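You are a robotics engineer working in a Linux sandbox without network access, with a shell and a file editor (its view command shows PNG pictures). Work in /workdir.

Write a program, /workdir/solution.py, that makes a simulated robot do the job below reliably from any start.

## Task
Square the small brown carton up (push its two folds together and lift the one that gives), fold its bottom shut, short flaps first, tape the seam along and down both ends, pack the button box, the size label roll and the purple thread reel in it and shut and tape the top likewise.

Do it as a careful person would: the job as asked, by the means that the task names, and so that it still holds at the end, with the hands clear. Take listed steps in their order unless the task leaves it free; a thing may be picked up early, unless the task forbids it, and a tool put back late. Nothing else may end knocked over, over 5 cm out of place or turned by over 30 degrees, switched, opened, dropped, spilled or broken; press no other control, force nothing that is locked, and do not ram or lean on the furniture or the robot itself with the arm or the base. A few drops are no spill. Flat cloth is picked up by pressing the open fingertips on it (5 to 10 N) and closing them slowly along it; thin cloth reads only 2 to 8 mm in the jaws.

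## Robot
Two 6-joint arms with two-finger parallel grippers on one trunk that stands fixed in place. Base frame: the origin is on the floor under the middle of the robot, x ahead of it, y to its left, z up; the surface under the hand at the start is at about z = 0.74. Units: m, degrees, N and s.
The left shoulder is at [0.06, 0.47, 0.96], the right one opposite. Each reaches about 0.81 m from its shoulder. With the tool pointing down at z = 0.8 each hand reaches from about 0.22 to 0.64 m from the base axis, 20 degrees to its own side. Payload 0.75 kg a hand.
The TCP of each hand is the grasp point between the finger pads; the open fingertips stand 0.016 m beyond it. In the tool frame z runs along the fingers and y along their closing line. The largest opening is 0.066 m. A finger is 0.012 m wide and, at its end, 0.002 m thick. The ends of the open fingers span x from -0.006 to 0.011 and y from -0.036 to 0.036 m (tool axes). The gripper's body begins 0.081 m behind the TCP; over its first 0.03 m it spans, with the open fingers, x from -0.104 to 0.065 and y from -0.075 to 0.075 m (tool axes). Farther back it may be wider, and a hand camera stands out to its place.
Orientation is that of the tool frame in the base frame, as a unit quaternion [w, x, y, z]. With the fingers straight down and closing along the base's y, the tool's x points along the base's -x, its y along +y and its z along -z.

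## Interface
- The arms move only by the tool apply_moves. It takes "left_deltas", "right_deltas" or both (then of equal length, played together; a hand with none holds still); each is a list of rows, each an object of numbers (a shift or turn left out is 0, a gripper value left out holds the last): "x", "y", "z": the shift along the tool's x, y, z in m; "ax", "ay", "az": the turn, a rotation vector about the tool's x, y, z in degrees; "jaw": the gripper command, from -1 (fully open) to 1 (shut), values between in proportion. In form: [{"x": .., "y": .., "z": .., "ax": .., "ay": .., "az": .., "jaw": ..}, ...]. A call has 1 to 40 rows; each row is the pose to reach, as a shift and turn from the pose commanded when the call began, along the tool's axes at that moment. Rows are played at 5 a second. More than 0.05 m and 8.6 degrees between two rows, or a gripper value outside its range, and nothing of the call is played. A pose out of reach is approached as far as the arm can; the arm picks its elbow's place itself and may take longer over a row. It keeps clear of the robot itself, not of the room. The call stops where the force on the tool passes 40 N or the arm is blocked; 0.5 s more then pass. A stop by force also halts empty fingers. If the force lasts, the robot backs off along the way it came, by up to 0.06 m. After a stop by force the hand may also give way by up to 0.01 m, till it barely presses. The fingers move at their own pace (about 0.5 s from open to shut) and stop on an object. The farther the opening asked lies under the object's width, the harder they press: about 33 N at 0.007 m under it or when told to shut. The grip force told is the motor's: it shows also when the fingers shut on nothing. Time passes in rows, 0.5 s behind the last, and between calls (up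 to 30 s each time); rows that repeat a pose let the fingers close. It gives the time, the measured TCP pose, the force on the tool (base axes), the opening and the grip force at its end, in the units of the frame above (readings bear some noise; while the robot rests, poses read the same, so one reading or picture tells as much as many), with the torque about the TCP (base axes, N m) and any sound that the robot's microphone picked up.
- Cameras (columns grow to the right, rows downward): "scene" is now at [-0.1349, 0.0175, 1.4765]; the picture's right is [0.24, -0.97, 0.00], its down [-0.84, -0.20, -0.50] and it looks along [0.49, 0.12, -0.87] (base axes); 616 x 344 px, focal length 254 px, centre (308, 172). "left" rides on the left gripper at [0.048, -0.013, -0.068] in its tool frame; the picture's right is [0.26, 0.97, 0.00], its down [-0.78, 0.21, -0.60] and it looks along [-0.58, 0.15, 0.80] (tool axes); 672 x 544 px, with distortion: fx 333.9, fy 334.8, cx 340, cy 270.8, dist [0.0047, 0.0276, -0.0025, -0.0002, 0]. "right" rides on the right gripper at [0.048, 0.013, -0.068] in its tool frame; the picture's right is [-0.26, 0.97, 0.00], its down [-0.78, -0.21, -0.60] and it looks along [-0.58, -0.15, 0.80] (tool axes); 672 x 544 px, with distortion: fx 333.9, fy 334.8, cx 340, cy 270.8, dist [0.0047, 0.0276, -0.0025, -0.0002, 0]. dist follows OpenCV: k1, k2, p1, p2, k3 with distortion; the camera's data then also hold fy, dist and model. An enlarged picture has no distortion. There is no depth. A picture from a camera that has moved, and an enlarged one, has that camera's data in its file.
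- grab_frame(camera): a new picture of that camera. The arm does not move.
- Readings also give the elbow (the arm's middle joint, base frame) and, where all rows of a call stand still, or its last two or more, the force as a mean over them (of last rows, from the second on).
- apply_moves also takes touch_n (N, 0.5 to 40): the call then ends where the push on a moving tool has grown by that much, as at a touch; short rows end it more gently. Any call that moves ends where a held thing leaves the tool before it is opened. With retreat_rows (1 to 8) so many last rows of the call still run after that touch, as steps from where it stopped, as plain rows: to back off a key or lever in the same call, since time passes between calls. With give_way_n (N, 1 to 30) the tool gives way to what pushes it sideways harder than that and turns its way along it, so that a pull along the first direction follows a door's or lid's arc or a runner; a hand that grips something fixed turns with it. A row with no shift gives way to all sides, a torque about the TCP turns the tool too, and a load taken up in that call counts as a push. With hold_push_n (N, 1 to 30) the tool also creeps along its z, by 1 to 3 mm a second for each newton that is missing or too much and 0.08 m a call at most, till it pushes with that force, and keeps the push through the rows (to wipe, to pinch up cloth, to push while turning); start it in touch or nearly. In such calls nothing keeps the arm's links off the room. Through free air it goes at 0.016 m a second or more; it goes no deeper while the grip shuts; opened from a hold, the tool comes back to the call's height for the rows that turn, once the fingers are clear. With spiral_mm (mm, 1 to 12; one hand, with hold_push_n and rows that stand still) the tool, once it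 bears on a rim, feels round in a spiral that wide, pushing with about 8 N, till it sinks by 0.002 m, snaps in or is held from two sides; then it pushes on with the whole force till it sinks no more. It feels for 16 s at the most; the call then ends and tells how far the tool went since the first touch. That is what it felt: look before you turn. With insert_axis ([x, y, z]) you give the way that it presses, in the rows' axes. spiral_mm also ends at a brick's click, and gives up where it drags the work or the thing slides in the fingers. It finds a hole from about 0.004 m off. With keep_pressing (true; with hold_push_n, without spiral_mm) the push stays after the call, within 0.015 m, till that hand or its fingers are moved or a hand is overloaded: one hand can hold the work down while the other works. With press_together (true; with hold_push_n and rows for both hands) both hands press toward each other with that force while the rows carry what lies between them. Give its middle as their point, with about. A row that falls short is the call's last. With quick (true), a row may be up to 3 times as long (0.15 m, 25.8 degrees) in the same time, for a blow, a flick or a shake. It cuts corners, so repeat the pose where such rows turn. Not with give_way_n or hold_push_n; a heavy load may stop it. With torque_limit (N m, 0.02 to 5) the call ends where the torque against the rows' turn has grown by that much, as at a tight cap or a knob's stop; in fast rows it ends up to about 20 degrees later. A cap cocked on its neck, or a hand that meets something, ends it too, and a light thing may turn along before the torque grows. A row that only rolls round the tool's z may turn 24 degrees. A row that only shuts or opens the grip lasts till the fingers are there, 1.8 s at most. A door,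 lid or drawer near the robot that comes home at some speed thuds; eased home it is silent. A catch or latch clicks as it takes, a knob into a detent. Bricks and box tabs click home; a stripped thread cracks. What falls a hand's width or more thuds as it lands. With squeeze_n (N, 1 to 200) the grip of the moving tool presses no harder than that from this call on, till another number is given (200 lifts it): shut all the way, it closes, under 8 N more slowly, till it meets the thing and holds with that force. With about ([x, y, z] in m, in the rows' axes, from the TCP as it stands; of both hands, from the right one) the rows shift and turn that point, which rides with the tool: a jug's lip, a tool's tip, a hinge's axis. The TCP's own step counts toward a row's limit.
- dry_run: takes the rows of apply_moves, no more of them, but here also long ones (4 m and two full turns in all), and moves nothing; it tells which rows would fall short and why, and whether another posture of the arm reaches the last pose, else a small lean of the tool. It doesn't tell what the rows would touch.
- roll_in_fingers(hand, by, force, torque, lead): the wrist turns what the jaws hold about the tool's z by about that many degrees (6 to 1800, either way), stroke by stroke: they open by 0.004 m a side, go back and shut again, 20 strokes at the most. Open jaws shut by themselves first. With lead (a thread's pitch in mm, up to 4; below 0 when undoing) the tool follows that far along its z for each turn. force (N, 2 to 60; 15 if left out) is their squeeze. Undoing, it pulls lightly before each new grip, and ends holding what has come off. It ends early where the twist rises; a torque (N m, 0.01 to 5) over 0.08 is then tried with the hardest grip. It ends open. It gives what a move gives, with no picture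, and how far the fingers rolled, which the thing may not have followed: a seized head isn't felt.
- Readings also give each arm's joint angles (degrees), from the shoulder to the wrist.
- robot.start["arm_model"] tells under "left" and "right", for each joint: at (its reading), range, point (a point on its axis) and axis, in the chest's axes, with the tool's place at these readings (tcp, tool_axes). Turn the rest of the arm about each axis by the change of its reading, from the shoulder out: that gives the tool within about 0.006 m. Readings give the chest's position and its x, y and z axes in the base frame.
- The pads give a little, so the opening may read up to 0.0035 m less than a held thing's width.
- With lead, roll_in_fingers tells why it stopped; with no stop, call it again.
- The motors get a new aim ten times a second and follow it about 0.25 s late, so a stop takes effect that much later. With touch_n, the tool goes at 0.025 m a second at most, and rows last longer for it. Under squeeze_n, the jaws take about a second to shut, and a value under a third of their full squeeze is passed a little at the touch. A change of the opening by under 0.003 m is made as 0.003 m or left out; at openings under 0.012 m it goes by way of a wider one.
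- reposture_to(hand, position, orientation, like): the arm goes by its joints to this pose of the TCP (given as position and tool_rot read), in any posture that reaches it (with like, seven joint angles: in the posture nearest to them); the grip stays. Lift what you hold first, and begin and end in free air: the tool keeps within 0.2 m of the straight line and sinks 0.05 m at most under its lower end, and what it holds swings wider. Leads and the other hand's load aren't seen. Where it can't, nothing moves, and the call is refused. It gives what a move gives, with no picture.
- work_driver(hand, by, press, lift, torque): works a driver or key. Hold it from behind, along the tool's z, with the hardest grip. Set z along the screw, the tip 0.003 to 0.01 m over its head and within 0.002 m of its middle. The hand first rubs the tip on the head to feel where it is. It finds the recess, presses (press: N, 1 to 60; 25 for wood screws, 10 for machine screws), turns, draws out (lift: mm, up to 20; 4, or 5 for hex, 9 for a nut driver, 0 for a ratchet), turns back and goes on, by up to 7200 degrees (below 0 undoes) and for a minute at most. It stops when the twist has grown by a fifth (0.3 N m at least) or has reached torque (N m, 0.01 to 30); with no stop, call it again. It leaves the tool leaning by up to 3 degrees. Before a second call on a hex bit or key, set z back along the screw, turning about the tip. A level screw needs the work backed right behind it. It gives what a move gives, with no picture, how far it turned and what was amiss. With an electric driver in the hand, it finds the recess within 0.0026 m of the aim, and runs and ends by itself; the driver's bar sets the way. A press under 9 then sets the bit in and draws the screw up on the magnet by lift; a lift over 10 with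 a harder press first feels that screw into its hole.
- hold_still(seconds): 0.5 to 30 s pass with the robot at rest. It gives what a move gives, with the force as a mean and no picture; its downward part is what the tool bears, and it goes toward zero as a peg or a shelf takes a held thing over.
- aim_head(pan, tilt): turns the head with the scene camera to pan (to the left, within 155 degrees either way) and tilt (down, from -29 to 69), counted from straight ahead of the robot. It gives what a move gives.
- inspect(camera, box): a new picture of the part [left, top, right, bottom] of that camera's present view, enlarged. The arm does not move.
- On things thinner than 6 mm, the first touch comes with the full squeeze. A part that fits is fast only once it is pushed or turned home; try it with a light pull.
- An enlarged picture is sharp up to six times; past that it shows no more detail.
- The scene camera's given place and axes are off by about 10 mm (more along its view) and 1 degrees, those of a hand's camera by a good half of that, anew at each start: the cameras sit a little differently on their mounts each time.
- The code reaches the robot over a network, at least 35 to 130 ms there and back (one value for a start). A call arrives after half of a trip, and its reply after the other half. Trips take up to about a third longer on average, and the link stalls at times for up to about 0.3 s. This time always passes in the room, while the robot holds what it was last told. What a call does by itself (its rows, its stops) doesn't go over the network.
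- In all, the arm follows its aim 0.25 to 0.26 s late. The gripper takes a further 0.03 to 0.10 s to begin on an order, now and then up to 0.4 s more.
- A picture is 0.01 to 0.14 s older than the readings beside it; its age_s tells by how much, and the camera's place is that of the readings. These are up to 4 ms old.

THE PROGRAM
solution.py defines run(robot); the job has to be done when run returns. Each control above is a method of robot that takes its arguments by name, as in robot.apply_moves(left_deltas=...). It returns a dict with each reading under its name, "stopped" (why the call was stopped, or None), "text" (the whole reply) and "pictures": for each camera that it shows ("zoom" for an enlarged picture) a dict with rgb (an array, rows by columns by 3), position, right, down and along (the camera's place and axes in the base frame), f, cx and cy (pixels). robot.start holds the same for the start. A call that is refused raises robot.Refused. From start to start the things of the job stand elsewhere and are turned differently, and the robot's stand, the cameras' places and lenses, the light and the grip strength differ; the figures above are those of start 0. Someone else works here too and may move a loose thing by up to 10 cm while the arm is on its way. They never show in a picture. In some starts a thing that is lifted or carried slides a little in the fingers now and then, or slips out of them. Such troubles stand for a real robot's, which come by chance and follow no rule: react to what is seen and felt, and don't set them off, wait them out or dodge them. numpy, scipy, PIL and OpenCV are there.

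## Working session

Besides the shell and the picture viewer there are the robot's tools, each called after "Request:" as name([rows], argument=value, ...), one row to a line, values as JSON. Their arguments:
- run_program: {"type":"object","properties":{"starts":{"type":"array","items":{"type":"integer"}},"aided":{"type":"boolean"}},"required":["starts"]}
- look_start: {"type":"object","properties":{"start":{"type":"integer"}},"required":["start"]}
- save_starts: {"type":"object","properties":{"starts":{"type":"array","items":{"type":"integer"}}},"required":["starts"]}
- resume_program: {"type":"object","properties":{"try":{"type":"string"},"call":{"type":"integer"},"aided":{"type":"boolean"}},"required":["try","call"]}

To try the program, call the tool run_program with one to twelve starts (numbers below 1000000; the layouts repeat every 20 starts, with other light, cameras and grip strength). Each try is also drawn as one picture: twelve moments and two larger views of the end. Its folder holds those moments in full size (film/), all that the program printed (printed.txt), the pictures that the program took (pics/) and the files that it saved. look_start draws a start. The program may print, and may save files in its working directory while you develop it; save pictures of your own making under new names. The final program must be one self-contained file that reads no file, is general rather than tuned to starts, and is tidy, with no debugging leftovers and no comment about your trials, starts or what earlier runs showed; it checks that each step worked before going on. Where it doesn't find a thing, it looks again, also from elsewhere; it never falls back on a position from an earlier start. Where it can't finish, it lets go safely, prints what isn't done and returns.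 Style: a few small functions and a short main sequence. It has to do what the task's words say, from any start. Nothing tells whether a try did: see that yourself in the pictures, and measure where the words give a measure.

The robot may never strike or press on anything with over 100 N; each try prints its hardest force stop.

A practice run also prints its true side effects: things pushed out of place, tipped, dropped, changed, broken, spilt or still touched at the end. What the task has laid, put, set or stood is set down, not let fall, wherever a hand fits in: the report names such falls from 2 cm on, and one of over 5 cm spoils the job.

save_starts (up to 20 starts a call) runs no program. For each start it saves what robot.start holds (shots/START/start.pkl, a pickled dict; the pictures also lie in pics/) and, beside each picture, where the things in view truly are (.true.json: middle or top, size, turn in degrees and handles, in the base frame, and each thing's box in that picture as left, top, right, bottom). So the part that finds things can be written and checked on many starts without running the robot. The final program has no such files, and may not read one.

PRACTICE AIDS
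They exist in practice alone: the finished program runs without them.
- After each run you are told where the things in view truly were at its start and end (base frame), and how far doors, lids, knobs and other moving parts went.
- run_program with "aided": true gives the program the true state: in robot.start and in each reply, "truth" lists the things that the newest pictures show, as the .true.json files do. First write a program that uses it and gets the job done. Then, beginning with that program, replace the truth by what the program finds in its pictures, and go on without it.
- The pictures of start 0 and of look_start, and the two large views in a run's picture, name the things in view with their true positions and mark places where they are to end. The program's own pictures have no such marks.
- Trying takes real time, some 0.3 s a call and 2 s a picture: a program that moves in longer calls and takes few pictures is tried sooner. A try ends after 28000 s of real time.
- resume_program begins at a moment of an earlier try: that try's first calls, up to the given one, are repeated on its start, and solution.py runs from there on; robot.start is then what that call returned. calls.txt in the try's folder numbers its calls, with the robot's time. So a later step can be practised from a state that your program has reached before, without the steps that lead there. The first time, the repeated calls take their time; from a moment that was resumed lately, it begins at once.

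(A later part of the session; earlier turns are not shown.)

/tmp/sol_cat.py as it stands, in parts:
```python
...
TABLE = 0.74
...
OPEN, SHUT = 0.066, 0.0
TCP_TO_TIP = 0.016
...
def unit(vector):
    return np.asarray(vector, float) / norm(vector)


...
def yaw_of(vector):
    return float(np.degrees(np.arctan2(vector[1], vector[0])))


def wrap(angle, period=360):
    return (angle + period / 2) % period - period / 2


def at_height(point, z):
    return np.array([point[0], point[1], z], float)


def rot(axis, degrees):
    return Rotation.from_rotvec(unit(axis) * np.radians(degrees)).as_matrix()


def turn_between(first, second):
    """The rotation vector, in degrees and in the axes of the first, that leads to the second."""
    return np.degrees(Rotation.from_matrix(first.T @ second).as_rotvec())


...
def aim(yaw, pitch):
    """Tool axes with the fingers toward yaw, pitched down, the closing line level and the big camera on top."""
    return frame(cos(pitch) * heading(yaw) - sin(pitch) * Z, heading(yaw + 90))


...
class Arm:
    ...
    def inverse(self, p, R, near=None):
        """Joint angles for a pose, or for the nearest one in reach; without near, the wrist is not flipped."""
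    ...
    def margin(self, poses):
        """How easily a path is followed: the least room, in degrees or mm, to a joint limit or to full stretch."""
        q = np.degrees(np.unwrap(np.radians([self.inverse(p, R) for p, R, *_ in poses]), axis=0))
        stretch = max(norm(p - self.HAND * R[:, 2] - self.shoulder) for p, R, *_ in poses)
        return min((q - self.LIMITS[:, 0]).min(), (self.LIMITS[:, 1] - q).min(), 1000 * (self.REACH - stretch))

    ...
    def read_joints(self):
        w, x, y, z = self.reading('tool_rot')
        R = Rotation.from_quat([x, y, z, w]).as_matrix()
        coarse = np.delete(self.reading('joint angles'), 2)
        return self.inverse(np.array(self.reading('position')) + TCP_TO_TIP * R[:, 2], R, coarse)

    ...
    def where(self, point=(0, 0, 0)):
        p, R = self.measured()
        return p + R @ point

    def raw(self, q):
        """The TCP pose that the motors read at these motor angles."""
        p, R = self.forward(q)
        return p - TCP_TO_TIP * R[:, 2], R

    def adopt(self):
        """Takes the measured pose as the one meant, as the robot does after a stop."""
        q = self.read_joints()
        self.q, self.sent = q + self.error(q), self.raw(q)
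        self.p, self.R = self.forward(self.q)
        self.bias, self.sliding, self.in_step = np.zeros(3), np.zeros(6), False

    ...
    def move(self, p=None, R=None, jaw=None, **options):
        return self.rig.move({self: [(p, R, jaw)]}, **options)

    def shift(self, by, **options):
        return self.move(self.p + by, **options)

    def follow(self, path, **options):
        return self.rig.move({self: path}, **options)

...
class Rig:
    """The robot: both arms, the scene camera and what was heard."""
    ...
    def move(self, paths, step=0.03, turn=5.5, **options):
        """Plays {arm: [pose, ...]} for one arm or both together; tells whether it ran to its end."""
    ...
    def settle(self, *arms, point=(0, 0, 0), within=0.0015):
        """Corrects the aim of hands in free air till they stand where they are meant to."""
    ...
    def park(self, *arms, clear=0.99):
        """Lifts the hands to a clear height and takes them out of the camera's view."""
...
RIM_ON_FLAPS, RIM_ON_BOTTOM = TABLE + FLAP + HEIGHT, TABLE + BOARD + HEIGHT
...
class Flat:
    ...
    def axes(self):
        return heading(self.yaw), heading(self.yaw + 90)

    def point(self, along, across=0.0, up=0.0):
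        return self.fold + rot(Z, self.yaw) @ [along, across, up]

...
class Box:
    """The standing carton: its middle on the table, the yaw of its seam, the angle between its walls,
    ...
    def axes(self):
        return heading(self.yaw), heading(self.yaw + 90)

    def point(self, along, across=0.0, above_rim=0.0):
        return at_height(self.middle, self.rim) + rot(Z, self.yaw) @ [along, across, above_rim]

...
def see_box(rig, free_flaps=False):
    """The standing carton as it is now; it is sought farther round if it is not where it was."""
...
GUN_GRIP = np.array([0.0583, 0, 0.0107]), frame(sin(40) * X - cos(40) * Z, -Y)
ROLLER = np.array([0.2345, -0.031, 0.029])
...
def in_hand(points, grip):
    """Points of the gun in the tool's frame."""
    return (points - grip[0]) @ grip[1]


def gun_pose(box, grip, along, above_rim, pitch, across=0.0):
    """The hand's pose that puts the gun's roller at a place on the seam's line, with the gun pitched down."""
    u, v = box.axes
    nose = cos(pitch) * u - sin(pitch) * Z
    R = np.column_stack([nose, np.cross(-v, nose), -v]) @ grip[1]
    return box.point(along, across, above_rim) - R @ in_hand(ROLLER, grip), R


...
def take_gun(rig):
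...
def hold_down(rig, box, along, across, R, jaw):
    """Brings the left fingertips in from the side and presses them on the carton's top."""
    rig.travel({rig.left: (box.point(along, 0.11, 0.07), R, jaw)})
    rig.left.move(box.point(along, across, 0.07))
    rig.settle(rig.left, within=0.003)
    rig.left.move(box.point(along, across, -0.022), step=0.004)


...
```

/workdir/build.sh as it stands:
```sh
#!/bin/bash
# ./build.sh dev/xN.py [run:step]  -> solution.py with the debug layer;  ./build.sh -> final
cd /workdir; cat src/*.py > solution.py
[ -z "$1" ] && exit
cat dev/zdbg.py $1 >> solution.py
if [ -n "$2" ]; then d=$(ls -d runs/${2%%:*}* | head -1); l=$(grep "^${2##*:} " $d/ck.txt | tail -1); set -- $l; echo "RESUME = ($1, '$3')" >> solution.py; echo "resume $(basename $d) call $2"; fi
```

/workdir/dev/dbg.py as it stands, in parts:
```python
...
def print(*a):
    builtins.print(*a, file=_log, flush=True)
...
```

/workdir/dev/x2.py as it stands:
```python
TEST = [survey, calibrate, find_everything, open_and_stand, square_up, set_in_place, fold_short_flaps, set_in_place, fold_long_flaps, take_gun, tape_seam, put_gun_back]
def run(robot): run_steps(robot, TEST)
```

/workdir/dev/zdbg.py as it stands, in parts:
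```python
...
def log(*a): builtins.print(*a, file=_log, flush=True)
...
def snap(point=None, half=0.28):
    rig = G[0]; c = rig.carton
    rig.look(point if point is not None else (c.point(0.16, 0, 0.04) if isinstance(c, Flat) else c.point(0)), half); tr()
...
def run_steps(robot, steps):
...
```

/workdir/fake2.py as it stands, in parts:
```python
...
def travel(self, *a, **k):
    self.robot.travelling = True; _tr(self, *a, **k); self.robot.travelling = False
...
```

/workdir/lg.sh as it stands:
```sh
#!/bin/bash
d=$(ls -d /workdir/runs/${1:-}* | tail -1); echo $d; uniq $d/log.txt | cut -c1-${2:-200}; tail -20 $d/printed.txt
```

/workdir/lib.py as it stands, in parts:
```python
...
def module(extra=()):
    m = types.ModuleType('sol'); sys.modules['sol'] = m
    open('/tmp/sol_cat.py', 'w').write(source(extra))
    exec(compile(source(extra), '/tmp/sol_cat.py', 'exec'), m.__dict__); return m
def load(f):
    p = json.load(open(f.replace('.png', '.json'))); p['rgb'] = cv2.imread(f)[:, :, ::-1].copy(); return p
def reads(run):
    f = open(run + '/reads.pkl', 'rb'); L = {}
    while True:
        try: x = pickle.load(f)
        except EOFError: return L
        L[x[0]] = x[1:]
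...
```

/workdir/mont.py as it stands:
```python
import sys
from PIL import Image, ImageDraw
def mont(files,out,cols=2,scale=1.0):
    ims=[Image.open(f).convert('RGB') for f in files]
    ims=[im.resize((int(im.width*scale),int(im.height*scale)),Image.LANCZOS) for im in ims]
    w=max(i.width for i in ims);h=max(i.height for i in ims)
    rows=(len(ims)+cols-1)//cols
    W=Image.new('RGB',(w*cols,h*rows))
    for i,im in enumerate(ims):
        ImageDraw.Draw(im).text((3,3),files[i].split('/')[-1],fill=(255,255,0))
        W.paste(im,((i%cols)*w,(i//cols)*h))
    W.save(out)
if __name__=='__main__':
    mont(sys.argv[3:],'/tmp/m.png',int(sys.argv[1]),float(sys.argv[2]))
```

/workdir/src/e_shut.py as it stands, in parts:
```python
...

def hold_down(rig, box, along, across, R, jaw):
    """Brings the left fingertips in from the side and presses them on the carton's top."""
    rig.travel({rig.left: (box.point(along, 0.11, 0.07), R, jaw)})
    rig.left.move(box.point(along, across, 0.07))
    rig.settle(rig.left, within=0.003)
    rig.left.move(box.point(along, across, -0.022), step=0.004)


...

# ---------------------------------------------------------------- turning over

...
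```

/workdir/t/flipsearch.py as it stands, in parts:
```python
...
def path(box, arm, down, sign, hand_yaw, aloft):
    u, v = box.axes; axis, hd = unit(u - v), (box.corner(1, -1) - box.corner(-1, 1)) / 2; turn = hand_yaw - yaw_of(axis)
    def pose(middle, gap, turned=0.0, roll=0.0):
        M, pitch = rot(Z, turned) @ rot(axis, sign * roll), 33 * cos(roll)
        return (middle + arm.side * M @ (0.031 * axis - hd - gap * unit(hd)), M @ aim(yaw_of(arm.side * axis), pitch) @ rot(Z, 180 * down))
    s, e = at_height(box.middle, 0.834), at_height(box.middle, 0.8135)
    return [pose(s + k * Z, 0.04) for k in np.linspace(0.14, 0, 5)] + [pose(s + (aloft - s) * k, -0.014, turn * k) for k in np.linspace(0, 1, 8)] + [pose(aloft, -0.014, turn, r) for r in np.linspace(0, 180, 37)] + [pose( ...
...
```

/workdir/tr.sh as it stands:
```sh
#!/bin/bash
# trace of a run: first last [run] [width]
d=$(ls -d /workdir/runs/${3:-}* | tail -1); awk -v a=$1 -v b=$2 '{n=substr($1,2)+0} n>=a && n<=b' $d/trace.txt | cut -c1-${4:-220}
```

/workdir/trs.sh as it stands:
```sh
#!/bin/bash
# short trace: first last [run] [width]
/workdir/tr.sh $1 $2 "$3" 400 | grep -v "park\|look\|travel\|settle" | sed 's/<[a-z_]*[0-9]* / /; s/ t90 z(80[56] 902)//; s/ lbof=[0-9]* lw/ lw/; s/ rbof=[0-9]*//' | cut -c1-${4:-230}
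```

View /tmp/m.png

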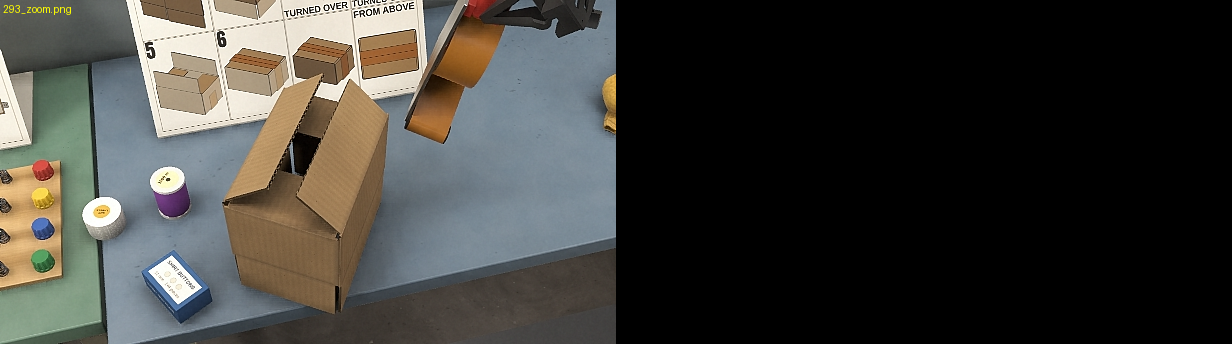

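```bash
cd /workdir && ls runs/039_start6 runs/058_start6; grep -n "HEARD" runs/058*/trace.txt | cut -c1-220;  python3 t/gun.py 058 205 230 | cut -c1-150; head -24 runs/039*/log.txt | cut -c1-220; grep -ln "far\|rip" dev/e2[3-8].py; sed -n 1,200p dev/e24.py | cut -c1-200 | head -40
```

```text
runs/039_start6:
calls.txt
film
film.png
log.txt
pics
printed.txt
reads.pkl
solution.py
state.txt

runs/058_start6:
calls.txt
ck.txt
film
film.png
log.txt
pics
printed.txt
reads.pkl
solution.py
trace.txt
41:#225 t579 roll1121<tape_seam1130 |R (511 -200 1068) e(16 -6 -3) F(2 0 -11) w22 || (356 -165 855) y-50 t90 z(806 904) babof=90 fbof=86 lbof=90 lw=92 rbof=90 HEARD rip
45:#229 t587 roll1121<tape_seam1132 |R (464 -143 1077) e(10 3 2) F(11 6 -1) w22 HEARD snap
205 est [ 447  -23 -137] true [ 448  -27 -133] diff(gun axes) [-3. -3.  3.] handle [-3. -0.  0.] turn [ 0.2 -0.8 -0.5] pitch 0 q [ -6.  28. 130. 148. 
206 est [ 446  -21 -135] true [ 447  -27 -133] diff(gun axes) [-5. -4.  2.] handle [-5.  1. -1.] turn [ 0.1 -0.8 -1. ] pitch 0 q [ -6.  28. 130. 147. 
207 est [446 -26 -65] true [444 -29 -70] diff(gun axes) [-4.  0. -5.] handle [-3.  2.  2.] turn [-0.4  2.  -0.4] pitch 7 q [ -6.  14. 131. 101.  10.  
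208 est [179 -86  26] true [186 -74  38] diff(gun axes) [ -9.  -8. -13.] handle [-8. -5.  0.] turn [-0.6  3.3 -0.7] pitch 123 q [-16. -10. 121.  67.  
209 est [ 303 -209   38] true [ 295 -195   48] diff(gun axes) [-10.   1. -16.] handle [-10.  -0.  -1.] turn [-0.7  3.8  0.3] pitch 68 q [ -21.  -23.  
211 est [ 305 -209   40] true [ 296 -197   50] diff(gun axes) [-11.  -1. -14.] handle [-11.   0.  -1.] turn [-0.6  3.3 -0.2] pitch 68 q [ -21.  -23.  
212 est [ 305 -209   40] true [ 297 -197   50] diff(gun axes) [-11.   1. -14.] handle [-11.   0.  -1.] turn [-0.6  3.3  0.2] pitch 68 q [ -21.  -23.  
213 est [ 305 -209   40] true [ 297 -197   50] diff(gun axes) [-11.   1. -14.] handle [-11.   0.  -1.] turn [-0.6  3.3  0.2] pitch 68 q [ -21.  -23.  
214 est [ 305 -209   41] true [ 297 -197   50] diff(gun axes) [-11.   0. -14.] handle [-10.   0.  -1.] turn [-0.6  3.3  0.1] pitch 68 q [ -21.  -23.  
215 est [ 305 -209   41] true [ 297 -197   50] diff(gun axes) [-11.   0. -14.] handle [-10.   0.  -1.] turn [-0.6  3.3  0.1] pitch 68 q [ -21.  -23.  
216 est [ 306 -209   42] true [ 297 -194   52] diff(gun axes) [-11.  -0. -16.] handle [-11.  -0.   0.] turn [-0.8  4.1  0. ] pitch 68 q [ -21.  -23.  
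217 est [122  -7  33] true [117   5  42] diff(gun axes) [-10.  -4. -11.] handle [-10.  -3.  -0.] turn [-0.5  2.8 -0.1] pitch 81 q [ 30.  -1.  92.   3.
218 est [124  -8 -63] true [120   4 -54] diff(gun axes) [-10.  -3. -12.] handle [-10.  -2.  -1.] turn [-0.5  2.7 -0.3] pitch 86 q [ 26.   3. 106.  19.
220 est [125  -3 -55] true [122  10 -46] diff(gun axes) [-10.  -2. -13.] handle [-9. -2. -0.] turn [-0.6  3.2 -0.1] pitch 86 q [ 26.   3. 103.  17.  2
221 est [127   1 -50] true [122  13 -41] diff(gun axes) [-10.  -4. -12.] handle [-10.  -2.  -1.] turn [-0.5  2.7 -0.6] pitch 86 q [ 26.   4. 102.  17.
222 est [128   2 -48] true [124  14 -39] diff(gun axes) [-10.  -3. -11.] handle [-10.  -3.  -1.] turn [-0.5  2.4 -0.1] pitch 86 q [ 26.   4. 101.  16.
223 est [111   1 -48] true [112  14 -40] diff(gun axes) [ -9.   2. -12.] handle [-9. -4. -1.] turn [-0.6  2.8  1.5] pitch 82 q [ 30.   3. 103.   6.  2
225 est [108   3 -12] true [110  17  -4] diff(gun axes) [ -9.   2. -14.] handle [-9. -5. -0.] turn [-0.7  3.5  1.8] pitch 85 q [ 28.   2.  96.  11.  3
227 est [64  6  8] true [65 21 15] diff(gun axes) [ -8.   0. -14.] handle [-8. -6.  1.] turn [-0.8  3.8  1.5] pitch 91 q [ 30.   1.  94.  14.  38. -17
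229 est [-6  6  8] true [-5 21 15] diff(gun axes) [ -8.  -0. -14.] handle [-8. -6.  1.] turn [-0.8  3.9  1.4] pitch 99 q [ 35.   1.  97.  18.  36. -11
     carton [0.356, -0.233, 0.854] yaw -18.0 tilt 90 z [0.806, 0.902];babof=80.8 baw=93.0 fbof=82.6 lbof=92.7 lw=87.0 rbof=89.4 rtf=-1.0 rw=87.0
#233 bars |L 339 -168 917 e 3 -6 40 F -3 5 15 w0 r -4 0 0
     carton [0.355, -0.238, 0.854] yaw -18.0 tilt 90 z [0.806, 0.902];babof=87.3 baw=93.0 fbof=90.4 lbof=92.7 lw=87.0 rbof=90.0 rtf=-1.0 rw=87.0
#234 touch |R 530 -204 1034 e 6 -6 -18 F 15 3 -4 w21
     carton [0.355, -0.238, 0.854] yaw -18.0 tilt 90 z [0.806, 0.902];babof=87.3 fbof=90.4 lbof=92.7 lw=87.0 rbof=90.0 rtf=-1.0 rw=87.0
     roller read [104   4 -52] true [112  -9 -69] pitch 93 []
#236 press |R 519 -206 1038 e 14 -15 -14 F 18 3 -3 w22
     carton [0.355, -0.238, 0.854] yaw -18.0 tilt 90 z [0.806, 0.902];babof=87.3 fbof=90.4 lbof=92.7 lw=87.0 rbof=90.1 rtf=-1.0 rw=87.0
     roller read [ 97   0 -49] true [110 -11 -68] pitch 90 []
#238 up |R 517 -206 1070 e 11 -15 -22 F 6 -2 -11 w22
    heard: rip
     carton [0.355, -0.238, 0.854] yaw -18.0 tilt 90 z [0.805, 0.902];babof=87.4 fbof=90.4 lbof=92.7 lw=87.0 rbof=90.1 rtf=-1.0 rw=87.0
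     roller read [ 95  -3 -17] true [111 -12 -36] pitch 90 []
#240 corner |R 470 -190 1099 e 17 -16 -11 F 16 2 -1 w23
    heard: rip
     carton [0.352, -0.239, 0.854] yaw -17.0 tilt 90 z [0.805, 0.904];babof=87.5 fbof=90.4 lbof=92.7 lw=87.0 rbof=90.1 rtf=-1.0 rw=87.0
     roller read [81 -1  7] true [109 -10  -8] pitch 76 []
#242 top |R 352 -141 1105 e 3 -1 -3 F 7 4 4 w23
    heard: rip
     carton [0.355, -0.233, 0.854] yaw -10.0 tilt 90 z [0.806, 0.902];babof=90.2 fbof=90.4 lbof=92.7 lw=87.0 rbof=90.6 rw=87.0
     roller read [ 2 11 16] true [40  2 12] pitch 59 []
#245 lift |R 348 -143 1142 e -2 -2 -13 F -4 -4 -10 w22
     carton [0.355, -0.233, 0.854] yaw -10.0 tilt 90 z [0.806, 0.902];babof=90.1 fbof=90.4 ftf=5.6 lbof=92.7 lw=87.0 rbof=90.6 rw=87.0
     roller read [-6  5 52] true [13 -4 40] pitch 66 []

def run(robot):
    g = resumed(robot)
    P = [0.40, -0.17, 0.9]; snap(g, P, 0.3)
    m, u, v = tube(g); top = m[2] + 0.05
    g.move(g.R, g.R.p + [0, -0.12, 0.03])
    RL = g.L.R; tl = tcp(m - 0.04*u - 0.035*v + 0.053*Z, RL)
    g.move(g.L, g.L.p + 0.02*Z); settle(g, g.L, tl + 0.06*Z, 1)
    for k in range(2):
        g.move(g.L, g.L.p - 0.04*Z, step=0.004); show(g, 'bars', arms='l'); snap(g, P, 0.25)
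    G = rot(Z, 10); H = np.array([0.526, -0.456, 0.769]) + G @ [-0.0935, -0.018, 0]
    R0 = lean(G[:, 0], 45, G[:, 1]); p0 = H + G @ [0.048, 0, -0.006]
    g.move(g.R, jaw=-1); jgo(g, g.R, p0 + 0.14*Z, R0); g.move(g.R, p0 + 0.04*Z); settle(g, g.R, p0, step=0.01); show(g, 'at', q=True, arms='r')
    g.move(g.R, jaw=1); g.move(g.R, g.R.p + 0.25*Z, step=0.015)
    m, u, v = tube(g); c = m + 0.05*Z
    b = 1
    jgo(g, g.R, *gunpose(c + 0.135*u + 0.08*Z, u, 80), b); show(g, 'turned', q=True, arms='r'); snap(g, c + 0.05*u + 0.05*Z, 0.3); roller(g, m, u, top)
    g.move(g.R, *gunpose(c + 0.135*u - 0.045*Z, u, 92), step=0.01); show(g, 'beside', q=True, arms='r'); snap(g, c + 0.05*u + 0.05*Z, 0.3); roller(g, m, u, top)
    flush(g)
```

```bash
cd /workdir && cat > t/par.py <<'E'
"""roller axis against the far wall: python3 t/par.py RUN first last"""
import sys; sys.path.insert(0,'/workdir'); from lib import *
S=module(); globals().update({k:v for k,v in vars(S).items() if not k.startswith('__')})
d=sorted(glob.glob('/workdir/runs/%s*'%sys.argv[1]))[-1]; L=reads(d)
class Rb: pass
for n,(r,T,name,ce,cg,lo,ro) in L.items():
    if not int(sys.argv[2])<=n<=int(sys.argv[3]) or 'right_position' not in r: continue
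    g=[t for t in (r.get('truth') or []) if t['name']=='red tape gun']
    if not g: continue
    g=g[0]; rb=Rb(); rb.start=dict(r,pictures={'scene':None}); rig=Rig(rb); a=rig.right; a.offsets=ro; a.adopt()
    yaw=wrap(T['c']['yaw']+33,180)-33; Gm=a.R@GUN_GRIP[1].T; h=np.array(g['handles'][0]); e=unit(np.array(g['centre'])-h); b=Gm[:,1]; A=unit(e-b*(e@b)); w=np.cross(A,b); B=rot(Z,yaw)
    print(n,'w in box axes: yaw %.1f rise %.1f'%(wrap(yaw_of(w@B)+90),np.degrees(np.arcsin(w[2]))),'b yaw %.1f'%yaw_of(b@B),'tilt',g['tilt'],'yaw',g['yaw'],'wall',T['c left wall']['now'],'box yaw',yaw,r.get('heard') or '', 'T',r['right_ft_torque'])
print(g, ro)
E
python3 t/par.py 058 222 229; python3 t/par.py 067 255 262; python3 t/par.py 068 278 281;  python3 t/par.py 068 292 293
```

```text
222 w in box axes: yaw 0.3 rise 0.1 b yaw 0.3 tilt 90 yaw -49.0 wall 92.3 box yaw -50.0  T [0.13, -0.12, 0.03]
223 w in box axes: yaw 0.1 rise -0.3 b yaw 0.1 tilt 90 yaw -48.0 wall 92.3 box yaw -50.0  T [-0.53, -0.18, 0.15]
225 w in box axes: yaw -0.0 rise -1.0 b yaw -0.1 tilt 91 yaw -42.0 wall 92.3 box yaw -50.0 rip T [-0.41, -0.5, 0.01]
227 w in box axes: yaw 0.1 rise -1.8 b yaw 0.2 tilt 92 yaw 47.0 wall 92.3 box yaw -50.0  T [-0.25, 0.16, 0.2]
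229 w in box axes: yaw -0.4 rise -1.9 b yaw -0.1 tilt 92 yaw 113.0 wall 92.3 box yaw -50.0 snap T [-0.11, 0.09, 0.16]
{'name': 'red tape gun', 'centre': [0.46, -0.159, 1.049], 'size': [0.307, 0.125, 0.058], 'yaw': 113.0, 'tilt': 92, 'foot_top_z': [0.887, 1.211], 'handles': [[0.455, -0.158, 1.144]]} [ 0.3557 -0.1494  0.9172 -1.613  -1.6816  0.    ]
255 w in box axes: yaw 0.4 rise 3.8 b yaw 0.7 tilt 86 yaw -80.0 wall 87.7 box yaw -32.0  T [0.18, -0.13, 0.06]
256 w in box axes: yaw -0.4 rise 4.6 b yaw 0.0 tilt 86 yaw -63.0 wall 87.7 box yaw -32.0  T [-0.31, -0.34, 0.2]
258 w in box axes: yaw -0.2 rise 3.7 b yaw -0.0 tilt 86 yaw -70.0 wall 87.7 box yaw -32.0  T [-0.32, -0.71, 0.07]
260 w in box axes: yaw 0.1 rise 2.8 b yaw 0.0 tilt 87 yaw -153.0 wall 87.7 box yaw -32.0 rip T [-0.07, 0.16, 0.13]
262 w in box axes: yaw 0.6 rise 3.4 b yaw 0.0 tilt 87 yaw 167.0 wall 87.7 box yaw -32.0 rip, rip T [0.0, -0.38, 0.09]
{'name': 'red tape gun', 'centre': [0.472, -0.158, 1.048], 'size': [0.307, 0.125, 0.058], 'yaw': 167.0, 'tilt': 87, 'foot_top_z': [0.885, 1.21], 'handles': [[0.473, -0.152, 1.143]]} [ 0.3557 -0.1494  0.9172 -1.613  -1.6816  0.    ]
278 w in box axes: yaw 0.7 rise -1.0 b yaw 0.6 tilt 91 yaw -16.0 wall 87.7 box yaw -32.0  T [-0.06, 0.33, 0.0]
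279 w in box axes: yaw -0.1 rise -0.8 b yaw -0.2 tilt 91 yaw -27.0 wall 87.7 box yaw -32.0  T [-0.36, -0.45, 0.05]
280 w in box axes: yaw -0.3 rise -0.3 b yaw -0.3 tilt 91 yaw -29.0 wall 87.7 box yaw -32.0  T [-0.28, -0.66, 0.04]
281 w in box axes: yaw -0.4 rise -0.9 b yaw -0.5 tilt 91 yaw -29.0 wall 87.7 box yaw -32.0  T [-0.29, -0.68, 0.0]
{'name': 'red tape gun', 'centre': [0.528, -0.187, 1.011], 'size': [0.307, 0.125, 0.058], 'yaw': -29.0, 'tilt': 91, 'foot_top_z': [0.848, 1.174], 'handles': [[0.497, -0.169, 1.099]]} [ 0.3557 -0.1494  0.9172 -1.613  -1.6816  0.    ]
292 w in box axes: yaw -1.0 rise -2.4 b yaw -0.7 tilt 92 yaw 126.0 wall 87.7 box yaw -31.0  T [0.0, 0.3, 0.22]
293 w in box axes: yaw -1.0 rise -2.4 b yaw -0.8 tilt 92 yaw 125.0 wall 87.7 box yaw -31.0  T [0.02, 0.25, 0.15]
{'name': 'red tape gun', 'centre': [0.49, -0.152, 1.052], 'size': [0.307, 0.125, 0.058], 'yaw': 125.0, 'tilt': 92, 'foot_top_z': [0.892, 1.212], 'handles': [[0.481, -0.151, 1.147]]} [ 0.3557 -0.1494  0.9172 -1.613  -1.6816  0.    ]
```

```bash
cd /workdir && cat > dev/x6.py <<'E'
def test(rig):
    rig.right.move(squeeze_n=21); take_gun(rig)
    arm, box = rig.right, see_box(rig, free_flaps=True)
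    def pose(u, z, pitch, yaw, across=0):
        p, R = gun_pose(box, rig.grip, u, z, pitch, across); c = box.point(u, across, z); M = rot(Z, yaw)
        return c + M @ (p - c), M @ R
    def roll(*places, step=0.004): arm.follow([pose(*place) for place in places], step=step, turn=2.5 if step < 0.01 else 5)
    hold_down(rig, box, -0.05, 0, aim(box.yaw - 47, 38), OPEN)
    roll((0.135, 0.05, 85, 0, -0.15), (0.135, 0.05, 85, 0), step=0.02)
    for squeeze, u, pitch, yaw in ((21, 0.085, 85, 0), (21, 0.085, 85, 4), (21, 0.085, 85, -4), (21, 0.085, 100, 0), (21, 0.085, 112, 0), (200, 0.098, 85, 0), (200, 0.09, 85, 0), (200, 0.082, 85, 0), (200, 0.074, 85, 0)):
        if arm.margin([pose(0.128, z, pitch, yaw) for z in (-0.055, 0.1)]) < 0: log('skip', pitch); continue
        arm.move(squeeze_n=squeeze); rig.heard = ''
        roll((0.135, 0.03, pitch, yaw), (0.128, -0.055, pitch, yaw), step=0.02)
        rig.settle(arm, point=in_hand(ROLLER, rig.grip))
        roll((u, -0.055, pitch, yaw)); roll((u, -0.012, pitch, yaw))
        log('TRIAL #%d' % rig.n, squeeze, u, pitch, yaw, rig.heard)
        roll((0.128, -0.012, pitch, yaw))
        if 'rip' in rig.heard: roll((0.128, 0.11, pitch, yaw), step=0.01); log('   then', rig.heard)
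    snap()
TEST = [None] * 9 + [test]
def run(robot): run_steps(robot, TEST)
E
./build.sh dev/x6.py 061:9
```

```text
resume 061_start6 call 229
```

Request:
resume_program(try="061_start6", call=229, aided=true)

```text
start 6: the program ran to its end; ended at 769 s after 78 calls; force stops 0; side effects: parcel back bottom is still touched; parcel front bottom is still touched; parcel gun is still touched; picture: runs/069_start6/film.png
truly, at the start (base frame, m): small brown carton middle [0.477, -0.115, 0.742], turned -90.0 degrees; button box middle [0.369, 0.05, 0.756], turned -152.0 degrees; small brown carton inside top [0.435, -0.115, 0.808], turned -90.0 degrees; size label roll middle [0.498, 0.131, 0.755], turned 73.0 degrees; purple thread reel middle [0.507, 0.04, 0.769], turned -40.0 degrees; small brown carton left bottom flap middle [0.4, -0.085, 0.748], turned to 0.0 degrees (shut 90.0, open 0.0); small brown carton front bottom flap middle [0.396, -0.115, 0.742], turned to 0.0 degrees (shut 90.0, open 0.0); small brown carton back bottom flap middle [0.396, -0.245, 0.75], turned to 0.0 degrees (shut 90.0, open 0.0); green thumb knob middle [0.449, 0.21, 0.757], turned -90.0 degrees; small brown carton left wall middle [0.477, -0.085, 0.748], turned to 2.0 degrees (shut 90.0, open 0.0); blue thumb knob middle [0.501, 0.21, 0.757], turned -90.0 degrees; tension spring middle [0.449, 0.26, 0.757], turned -90.0 degrees; small brown carton back wall middle [0.477, -0.245, 0.75], turned to 178.0 degrees (shut 90.0, open 0.0); tension spring middle [0.501, 0.26, 0.757], turned -90.0 degrees; yellow thumb knob middle [0.553, 0.21, 0.757], turned -90.0 degrees; spring peg board middle [0.527, 0.235, 0.747], turned -90.0 degrees
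truly, at the end (base frame, m): small brown carton middle [0.371, -0.184, 0.854], turned -32.0 degrees; button box middle [0.369, 0.05, 0.756], turned -152.0 degrees; small brown carton inside top [0.406, -0.128, 0.896], turned -32.0 degrees; size label roll middle [0.498, 0.131, 0.755], turned 73.0 degrees; purple thread reel middle [0.507, 0.04, 0.769], turned -40.0 degrees; small brown carton left bottom flap middle [0.354, -0.096, 0.898], turned to 90.0 degrees (shut 90.0, open 0.0); small brown carton front bottom flap middle [0.388, -0.156, 0.903], turned to 88.7 degrees (shut 90.0, open 0.0); small brown carton back bottom flap middle [0.428, -0.102, 0.902], turned to 90.4 degrees (shut 90.0, open 0.0); red tape gun middle [0.546, -0.214, 1.15], turned -70.0 degrees; small brown carton left wall middle [0.326, -0.078, 0.854], turned to 87.7 degrees (shut 90.0, open 0.0); small brown carton back wall middle [0.446, -0.074, 0.854], turned to 92.3 degrees (shut 90.0, open 0.0); small brown carton right bottom flap middle [0.463, -0.162, 0.898], turned to 90.0 degrees (shut 90.0, open 0.0); small brown carton left top flap middle [0.326, -0.078, 0.776], turned to 0.0 degrees (shut 90.0, open 0.0); small brown carton right wall middle [0.49, -0.181, 0.854], turned to 87.7 degrees (shut 90.0, open 0.0); small brown carton back top flap middle [0.445, -0.075, 0.773], turned to 2.1 degrees (shut 90.0, open 0.0); small brown carton front top flap middle [0.371, -0.184, 0.773], turned to 0.1 degrees (shut 90.0, open 0.0)
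truly, parts that move: small brown carton left bottom flap turns from 90 (shut) to 0 (open) degrees: 0 at the start, 0 to 90 on the way, 90 at the end; small brown carton front bottom flap turns from 90 (shut) to 0 (open) degrees: 0 at the start, 0 to 88.7 on the way, 88.7 at the end; small brown carton back bottom flap turns from 90 (shut) to 0 (open) degrees: 0 at the start, 0 to 90.4 on the way, 90.4 at the end; small brown carton left wall turns from 90 (shut) to 0 (open) degrees: 2 at the start, 2 to 87.7 on the way, 87.7 at the end; small brown carton back wall turns from 90 (shut) to 0 (open) degrees: 178 at the start, 92.3 to 178 on the way, 92.3 at the end; small brown carton right bottom flap turns from 90 (shut) to 0 (open) degrees: 88.4 at the start, 88.4 to 90 on the way, 90 at the end; small brown carton right top flap turns from 90 (shut) to 0 (open) degrees: -1.1 at the start, -1.1 to -1.1 on the way, -1.1 at the end; small brown carton front top flap turns from 90 (shut) to 0 (open) degrees: 1 at the start, 0.1 to 1 on the way, 0.1 at the end
```

```bash
cd /workdir && ./lg.sh | grep -v "  true" | cut -c1-150; for n in $(grep TRIAL $(ls -d runs/* | tail -1)/log.txt | sed 's/TRIAL #//; s/ .*//'); do ./trs.sh $n $n "" 130; python3 t/gun.py 069 $n $n | sed 's/.*diff/   diff/' | cut -c1-100; done
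```

```text
/workdir/runs/069_start6
== 9 test #229 t=603
    the tape gun (441 -488) 10 err (3 1)
    grip [  0.011 -15.75 ] 0.9843895619757689
    box #245 (408 -130) yaw -31.5 angle 85.0 flaps [45. 54.] err (-1 1) 0.5 true angle 87.7
TRIAL #257 21 0.085 85 0 
TRIAL #266 21 0.085 85 4 
  #274 heard rip
TRIAL #274 21 0.085 85 -4 rip
  #276 heard snap
   then ripsnap
skip 100
skip 112
TRIAL #284 200 0.098 85 0 
  #289 heard rip
TRIAL #289 200 0.09 85 0 rip
  #291 heard snap
   then ripsnap
  #297 heard rip
TRIAL #297 200 0.082 85 0 rip
  #299 heard snap
   then ripsnap
TRIAL #303 200 0.074 85 0 
  #304 heard rip
  #305 heard snap
   then ripsnap
== end #306 t=768
#257 t671 roll1350 |R (522 -175 1054) e(18 -8 -4) F(0 -5 -10) w22 ROLLER est(105 -5 -15) true(111 -8 -19)
   diff(gun axes) [ -6.   6. -39.] handle [-2. -6. 10.] turn [-2.7 12.3  3.4] pitch 82 q [ 28.  16. 
#266 t686 roll1350 |R (521 -175 1053) e(18 -10 -5) F(-2 -5 -9) w22 ROLLER est(106 -6 -16) true(112 -9 -21)
   diff(gun axes) [ -5.   5. -39.] handle [-1. -6.  9.] turn [-2.7 12.2  3. ] pitch 82 q [ 27.  17. 
#274 t700 roll1350 |R (521 -177 1059) e(17 -8 2) F(-4 -7 -10) w22 ROLLER est(104 -5 -9) true(111 -9 -14) HEARD rip
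   diff(gun axes) [ -4.   6. -39.] handle [-1. -7.  9.] turn [-2.8 12.2  3.6] pitch 81 q [ 29.  15. 
#284 t718 roll1350 |R (529 -180 1057) e(14 -5 0) F(-7 -7 -9) w22 ROLLER est(113 -5 -11) true(111 -9 -16)
   diff(gun axes) [ -5.  -2. -39.] handle [-0. -4.  9.] turn [-2.4 12.2  0.6] pitch 84 q [ 27.  17. 
#289 t729 roll1350 |R (525 -179 1059) e(17 -9 1) F(-6 -7 -9) w22 ROLLER est(110 -6 -10) true(109 -11 -15) HEARD rip
   diff(gun axes) [ -5.  -1. -39.] handle [-0. -5.  9.] turn [-2.5 12.2  1.2] pitch 84 q [ 28.  16. 
#297 t746 roll1350 |R (522 -179 1058) e(20 -13 1) F(-2 -7 -9) w22 ROLLER est(107 -8 -11) true(109 -13 -16) HEARD rip
   diff(gun axes) [ -4.   2. -39.] handle [-0. -5.  9.] turn [-2.5 12.   1.9] pitch 83 q [ 28.  15. 
#303 t762 roll1350 |R (516 -177 1058) e(22 -15 1) F(-1 -7 -10) w22 ROLLER est(103 -9 -10) true(110 -13 -17) || (371 -184 854) y-32
   diff(gun axes) [ -3.   7. -40.] handle [ 1. -7.  9.] turn [-2.8 12.2  3.6] pitch 81 q [ 29.  15. 
```

```bash
cd /workdir && cat > t/stiff.py <<'E'
import sys; sys.path.insert(0,'/workdir'); from lib import *
S=module(); globals().update({k:v for k,v in vars(S).items() if not k.startswith('__')})
class Rb: pass
def jac(a,q):
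    p,R=a.raw(q); J=[]
    for k in range(6):
        d=np.zeros(6); d[k]=0.01; p2,R2=a.raw(q+d); J.append(np.r_[(p2-p)/np.radians(0.01),R@turn_between(R,R2)/0.01])
    return np.array(J).T
D=[]
for run in sys.argv[1:]:
    d=sorted(glob.glob('/workdir/runs/%s*'%run))[-1]; L=reads(d)
    for n,(r,T,name,ce,cg,lo,ro) in L.items():
        if name!='apply_moves' or 'sent' not in r: continue
        rb=Rb(); rb.start=dict(r,pictures={'scene':None}); rig=Rig(rb); a=rig.right; q=a.read_joints(); p,R=r['sent'][1]
        qc=a.inverse(p+TCP_TO_TIP*R[:,2],R,q); tau=jac(a,q).T@np.r_[r['right_ft_force'],r['right_ft_torque']]
        D.append(np.r_[int(run),n,q-qc,tau,q])
D=np.array(D); np.save('/tmp/D.npy',D)
for k in range(6):
    x,y=D[:,2+k],D[:,8+k]; ok=np.abs(x)<8; c=np.polyfit(x[ok],y[ok],1); print(k+1,'K %.2f Nm/deg  offset %.2f  rms %.3f  range'%(c[0],c[1],np.std(y[ok]-np.polyval(c,x[ok]))),np.percentile(x,[2,50,98]).round(2))
for row in D:
    if row[0]==69 and row[1] in (254,255,256,257,258,272,273,274,283,284,288,289,296,297,302,303,304): print(int(row[1]),row[2:8].round(2),row[8:14].round(2))
E
python3 t/stiff.py 068 069
```

```text
1 K 1.54 Nm/deg  offset 0.11  rms 0.636  range [-2.09 -0.21  0.32]
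2 K 0.74 Nm/deg  offset 1.51  rms 1.678  range [0.3  1.52 2.83]
3 K 4.13 Nm/deg  offset -2.27  rms 1.729  range [0.   1.06 2.03]
4 K 1.00 Nm/deg  offset -0.07  rms 0.397  range [-1.34 -0.57  0.34]
5 K -0.88 Nm/deg  offset 0.27  rms 2.133  range [-0.68  0.11  0.94]
6 K 0.30 Nm/deg  offset -0.01  rms 0.100  range [-1.5  -0.15  0.73]
254 [-0.2   0.73  1.74 -0.33  0.09  0.02] [ 0.57  3.47  5.59 -0.4   2.9   0.02]
255 [-0.13  0.77  1.62 -0.38  0.14  0.13] [ 0.56  3.25  5.38 -0.44  2.83 -0.06]
256 [-1.84  2.36  0.54 -0.76 -0.2  -1.34] [-2.82  2.02 -2.93 -1.11 -3.15 -0.46]
257 [-1.62  1.68  1.44 -0.99 -0.15 -1.17] [-2.13  4.43  3.72 -1.59  0.8  -0.42]
258 [ 0.28  0.92  1.38 -0.52  0.3   0.58] [ 1.06  3.77  6.03 -0.29  3.44  0.11]
272 [-0.28  2.58  0.69 -0.14  0.43 -0.23] [-0.9   2.64 -2.05 -0.06 -2.48 -0.05]
273 [-1.7   2.36  0.41 -0.83 -0.08 -1.64] [-2.85  2.4  -2.61 -1.25 -3.02 -0.52]
274 [-1.51  1.28  1.45 -1.15 -0.14 -0.97] [-1.75  3.89  4.59 -1.68  1.76 -0.55]
283 [-1.33  2.44  0.42 -0.8   0.21 -0.84] [-3.01  2.23 -2.55 -1.02 -2.97 -0.3 ]
284 [-1.25  1.1   1.4  -0.83  0.05 -1.11] [-1.27  3.36  4.49 -1.32  1.95 -0.37]
288 [-1.76  2.43  0.35 -1.03  0.09 -1.11] [-3.1   2.19 -2.65 -1.24 -3.1  -0.42]
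289 [-1.61  1.25  1.13 -1.26  0.18 -0.74] [-1.26  3.32  4.43 -1.34  1.92 -0.39]
296 [-1.94  2.4   0.39 -1.14 -0.14 -1.18] [-3.08  2.04 -2.83 -1.28 -3.15 -0.49]
297 [-1.81  1.38  1.43 -1.32 -0.22 -1.02] [-2.19  3.92  4.   -1.71  1.24 -0.49]
302 [-2.21  2.43  0.18 -1.28 -0.02 -1.63] [-3.88  2.42 -2.49 -1.68 -3.12 -0.56]
303 [-2.07  1.49  1.55 -1.31 -0.31 -1.47] [-2.69  4.13  3.89 -1.97  0.95 -0.55]
304 [ 0.31  0.9   1.29 -0.61  0.39  0.83] [ 1.55  3.22  5.52 -0.05  3.29  0.16]
```

```bash
cd /workdir && ls runs/069_start6/pics | grep png | tr '\n' ' '; python3 mont.py 2 1.0 runs/063_start6/pics/289_right.png runs/067_start6/pics/307_zoom.png $(ls runs/020_start6/pics/*zoom.png | sed -n '1p;3p')
```

```text
275_zoom.png 277_zoom.png 291_zoom.png 292_zoom.png 356_zoom.png 
```

View /tmp/m.png

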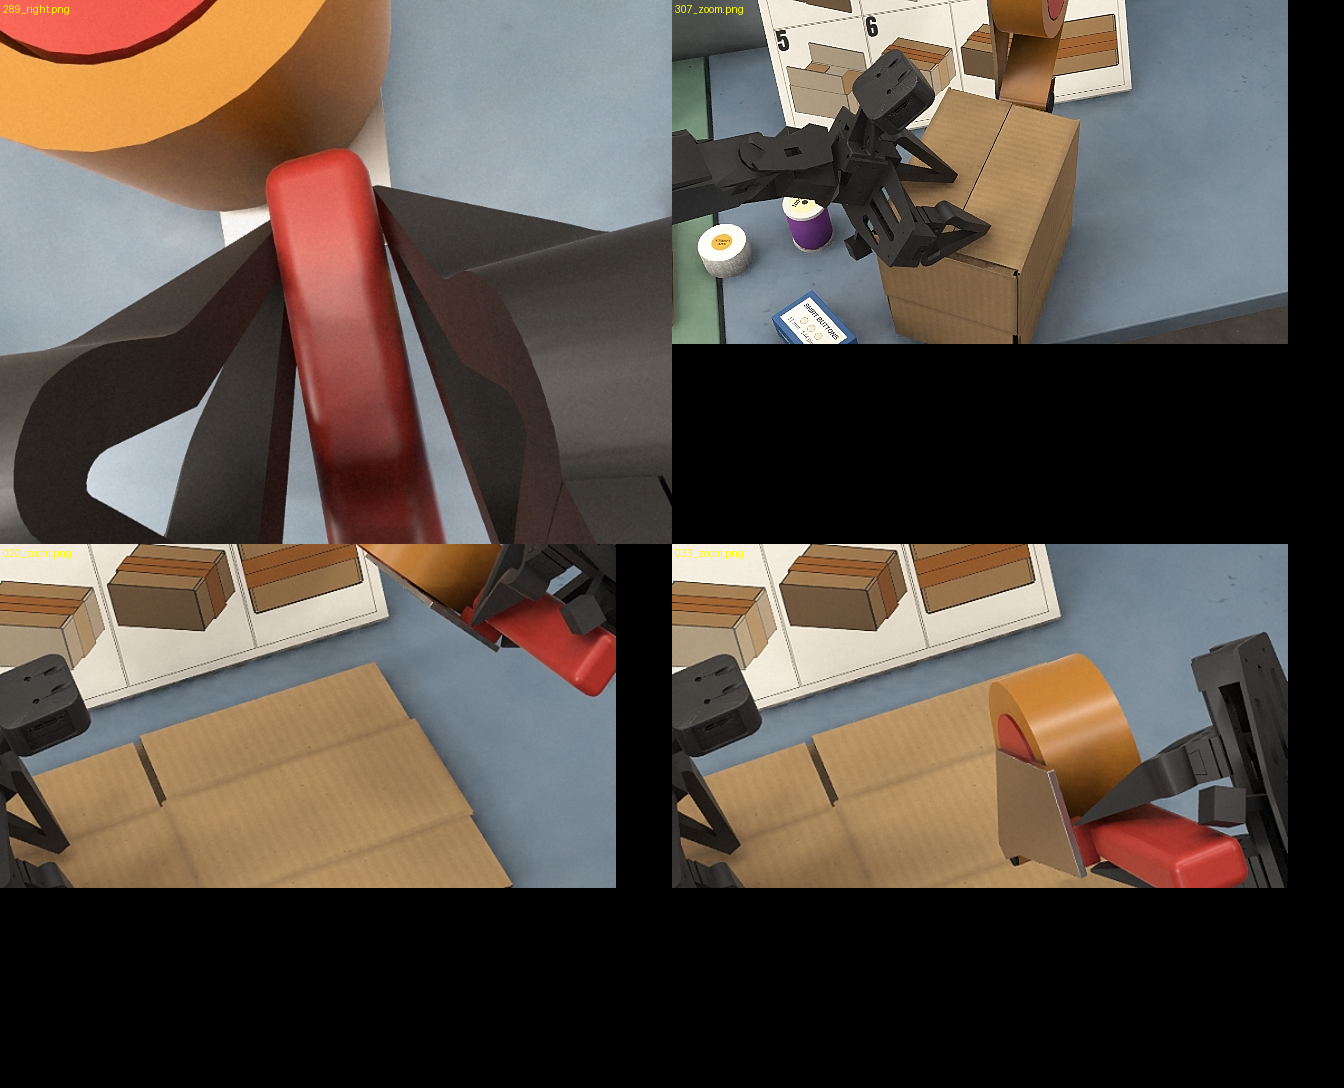

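```bash
cd /workdir && cat > t/tapeq.py <<'E'
import sys; sys.path.insert(0,'/workdir'); from lib import *
S=module(); globals().update(vars(S))
class R0: start=pickle.load(open('/workdir/shots/0/start.pkl','rb'))
rig=Rig(R0); a=rig.right
for x,y in ((0.41,-0.13),(0.41,-0.11),(0.375,-0.11),(0.375,-0.155)):
  for rim in (RIM_ON_FLAPS,RIM_ON_BOTTOM):
    for turn in (-3,-13):
        grip=GUN_GRIP[0]+0.008*X,rot(Y,turn)@GUN_GRIP[1]; box=Box(np.array([x,y,TABLE]),-33,rim=rim); s=''
        for pitch in (85,92,97,102):
            P=[gun_pose(box,grip,u,z,pitch) for u,z in ((0.125,-0.055),(0.11,0.0),(0.1,0.016))]
            s+=' | %d: %s'%(pitch,' '.join('%3.0f'%a.margin([p]) for p in P))
        print(x,y,'%.2f'%rim,turn,s,a.inverse(*P[1]).round(0))
E
python3 t/tapeq.py
```

```text
0.41 -0.13 0.90 -3  | 85:  30  37  39 | 92:  38  44  46 | 97:  43  49  50 | 102:  46  50  51 [ 14.  20.  73.  43.  62. -50.]
0.41 -0.13 0.90 -13  | 85:  41  49  52 | 92:  48  52  53 | 97:  46  48  49 | 102:  42  44  45 [ 16.  26.  59.  33.  74. -41.]
0.41 -0.13 0.84 -3  | 85:  22  28  29 | 92:  31  35  36 | 97:  37  41  42 | 102:  42  46  47 [ 14.  22.  82.  48.  54. -60.]
0.41 -0.13 0.84 -13  | 85:  31  38  40 | 92:  39  46  47 | 97:  44  48  49 | 102:  39  44  45 [ 16.  26.  71.  35.  64. -48.]
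0.41 -0.11 0.90 -3  | 85:  29  36  38 | 92:  37  43  45 | 97:  42  48  49 | 102:  45  48  50 [ 16.  22.  71.  42.  61. -48.]
0.41 -0.11 0.90 -13  | 85:  41  50  52 | 92:  48  50  51 | 97:  45  47  48 | 102:  40  42  40 [ 18.  28.  57.  32.  74. -38.]
0.41 -0.11 0.84 -3  | 85:  21  27  28 | 92:  29  34  35 | 97:  35  40  40 | 102:  41  45  45 [ 16.  23.  80.  47.  53. -57.]
0.41 -0.11 0.84 -13  | 85:  31  38  40 | 92:  39  45  47 | 97:  42  46  48 | 102:  38  42  44 [ 18.  28.  69.  35.  64. -45.]
0.375 -0.11 0.90 -3  | 85:  26  34  36 | 92:  34  40  42 | 97:  39  45  46 | 102:  44  49  50 [ 18.  15.  81.  43.  57. -49.]
0.375 -0.11 0.90 -13  | 85:  38  47  49 | 92:  44  52  54 | 97:  49  54  55 | 102:  48  50  52 [ 19.  20.  69.  32.  69. -39.]
0.375 -0.11 0.84 -3  | 85:  18  24  25 | 92:  26  31  32 | 97:  32  36  37 | 102:  38  41  42 [ 18.  17.  90.  49.  49. -59.]
0.375 -0.11 0.84 -13  | 85:  27  35  38 | 92:  35  42  44 | 97:  40  47  48 | 102:  45  49  51 [ 19.  21.  80.  35.  59. -47.]
0.375 -0.155 0.90 -3  | 85:  29  36  38 | 92:  37  43  44 | 97:  42  48  49 | 102:  48  53  54 [ 12.  12.  85.  45.  61. -55.]
0.375 -0.155 0.90 -13  | 85:  38  47  49 | 92:  46  53  55 | 97:  51  57  58 | 102:  50  53  54 [ 14.  17.  73.  34.  71. -45.]
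0.375 -0.155 0.84 -3  | 85:  21  27  28 | 92:  30  34  36 | 97:  36  40  41 | 102:  41  45  46 [ 12.  15.  93.  51.  53. -65.]
0.375 -0.155 0.84 -13  | 85:  28  36  38 | 92:  37  43  45 | 97:  42  48  50 | 102:  47  52  54 [ 14.  18.  83.  37.  62. -52.]
```

```bash
cd /workdir && python3 - <<'E'
s=open('src/e_shut.py').read()
a=s.index('def hold_down('); b=s.index('# ---------------------------------------------------------------- turning over')
new='''def hold_down(rig, box, along, across, above, R, jaw):
    """Brings the left fingertips in from the side and presses them on the carton's top."""
    rig.travel({rig.left: (box.point(along, 0.11, 0.07), R, jaw)})
    rig.left.move(box.point(along, 0.075, above))
    rig.settle(rig.left, within=0.003)
    rig.left.move(box.point(along, across, above), step=0.012)
    rig.left.move(box.point(along, across, -0.022), step=0.004)


def let_up(rig, box, height):
    rig.left.move(at_height(rig.left.p, box.rim + height), step=0.005)
    rig.left.shift(0.09 * box.axes[1])
    rig.left.shift(0.04 * Z)


def tape_seam(rig):
    arm, box = rig.right, see_box(rig, free_flaps=True)
    roller = in_hand(ROLLER, rig.grip)

    def roll(*places, step=0.004):
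        arm.follow([gun_pose(box, rig.grip, *place) for place in places], step=step, turn=2.5)

    def lag(along):
        return (arm.where(roller) - box.point(along)) @ box.axes[0]

    hold_down(rig, box, -0.05, 0, 0.07, aim(box.yaw - 47, 38), OPEN)
    box = rig.carton = replace(box, long_flaps=(90, 90))
    roll((0.135, 0.05, 90, -0.15), (0.135, 0.05, 97), (0.128, -0.06, 97), step=0.02)
    rig.settle(arm, point=roller)
    roll((0.082, -0.06, 97, 0.008))
    roll((0.082, -0.008, 97, 0.008))
    roll((0.094, 0.014, 97), (0.075, 0.014, 97), (0.06, 0.003, 97))
    roll((-0.005, 0.003, 97))
    snap()
    let_up(rig, box, 0.03)
    roll((-0.02, 0.003, 80))
    hold_down(rig, box, 0.05, 0.01, 0.025, aim(box.yaw - 65, 26), SHUT)
    snap()
    roll((-0.085, 0.003, 85))
    edge = -0.093 - lag(-0.085)
    roll((edge, 0.003, 85))
    snap()
    roll((edge + 0.005, 0.008, 70), (edge + 0.008, 0.008, 44))
    roll((-0.135, 0.008, 44))
    roll((-0.13, -0.02, 44))
    roll((-0.083, -0.022, 44))
    roll((-0.083, -0.062, 44))
    snap()
    roll((-0.112, -0.062, 44), (-0.115, -0.072, 48), (-0.115, -0.072, 58), (-0.118, -0.072, 70))
    let_up(rig, box, 0.03)
    rig.park(rig.left, clear=0)
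    roll((-0.14, -0.06, 70), (-0.14, 0.06, 65), step=0.012)


'''
s=s[:a]+new+s[b:]
open('src/e_shut.py','w').write(s)
E
cat > dev/x5.py <<'E'
def weak_take_gun(rig):
    rig.right.move(squeeze_n=21); take_gun(rig)
def look(rig): snap(half=0.2)
TEST = [None] * 9 + [weak_take_gun, tape_seam, put_gun_back, look]
def run(robot): run_steps(robot, TEST)
E
python3 fake2.py dev/x2.py 2>&1 | grep -v "^3open" | cut -c1-200; ./build.sh dev/x5.py 061:9
```

```text
t=580
park                 L reach          -4 lay 13 @L reach | lays 13 lines L reach
10tape_seam          L reach          -3 lay 6 @1168 | lays 6 lines 1163,1168
10tape_seam          L q2              2 lay 6 @1164 | lays 6 lines 1164,1168
resume 061_start6 call 229
```

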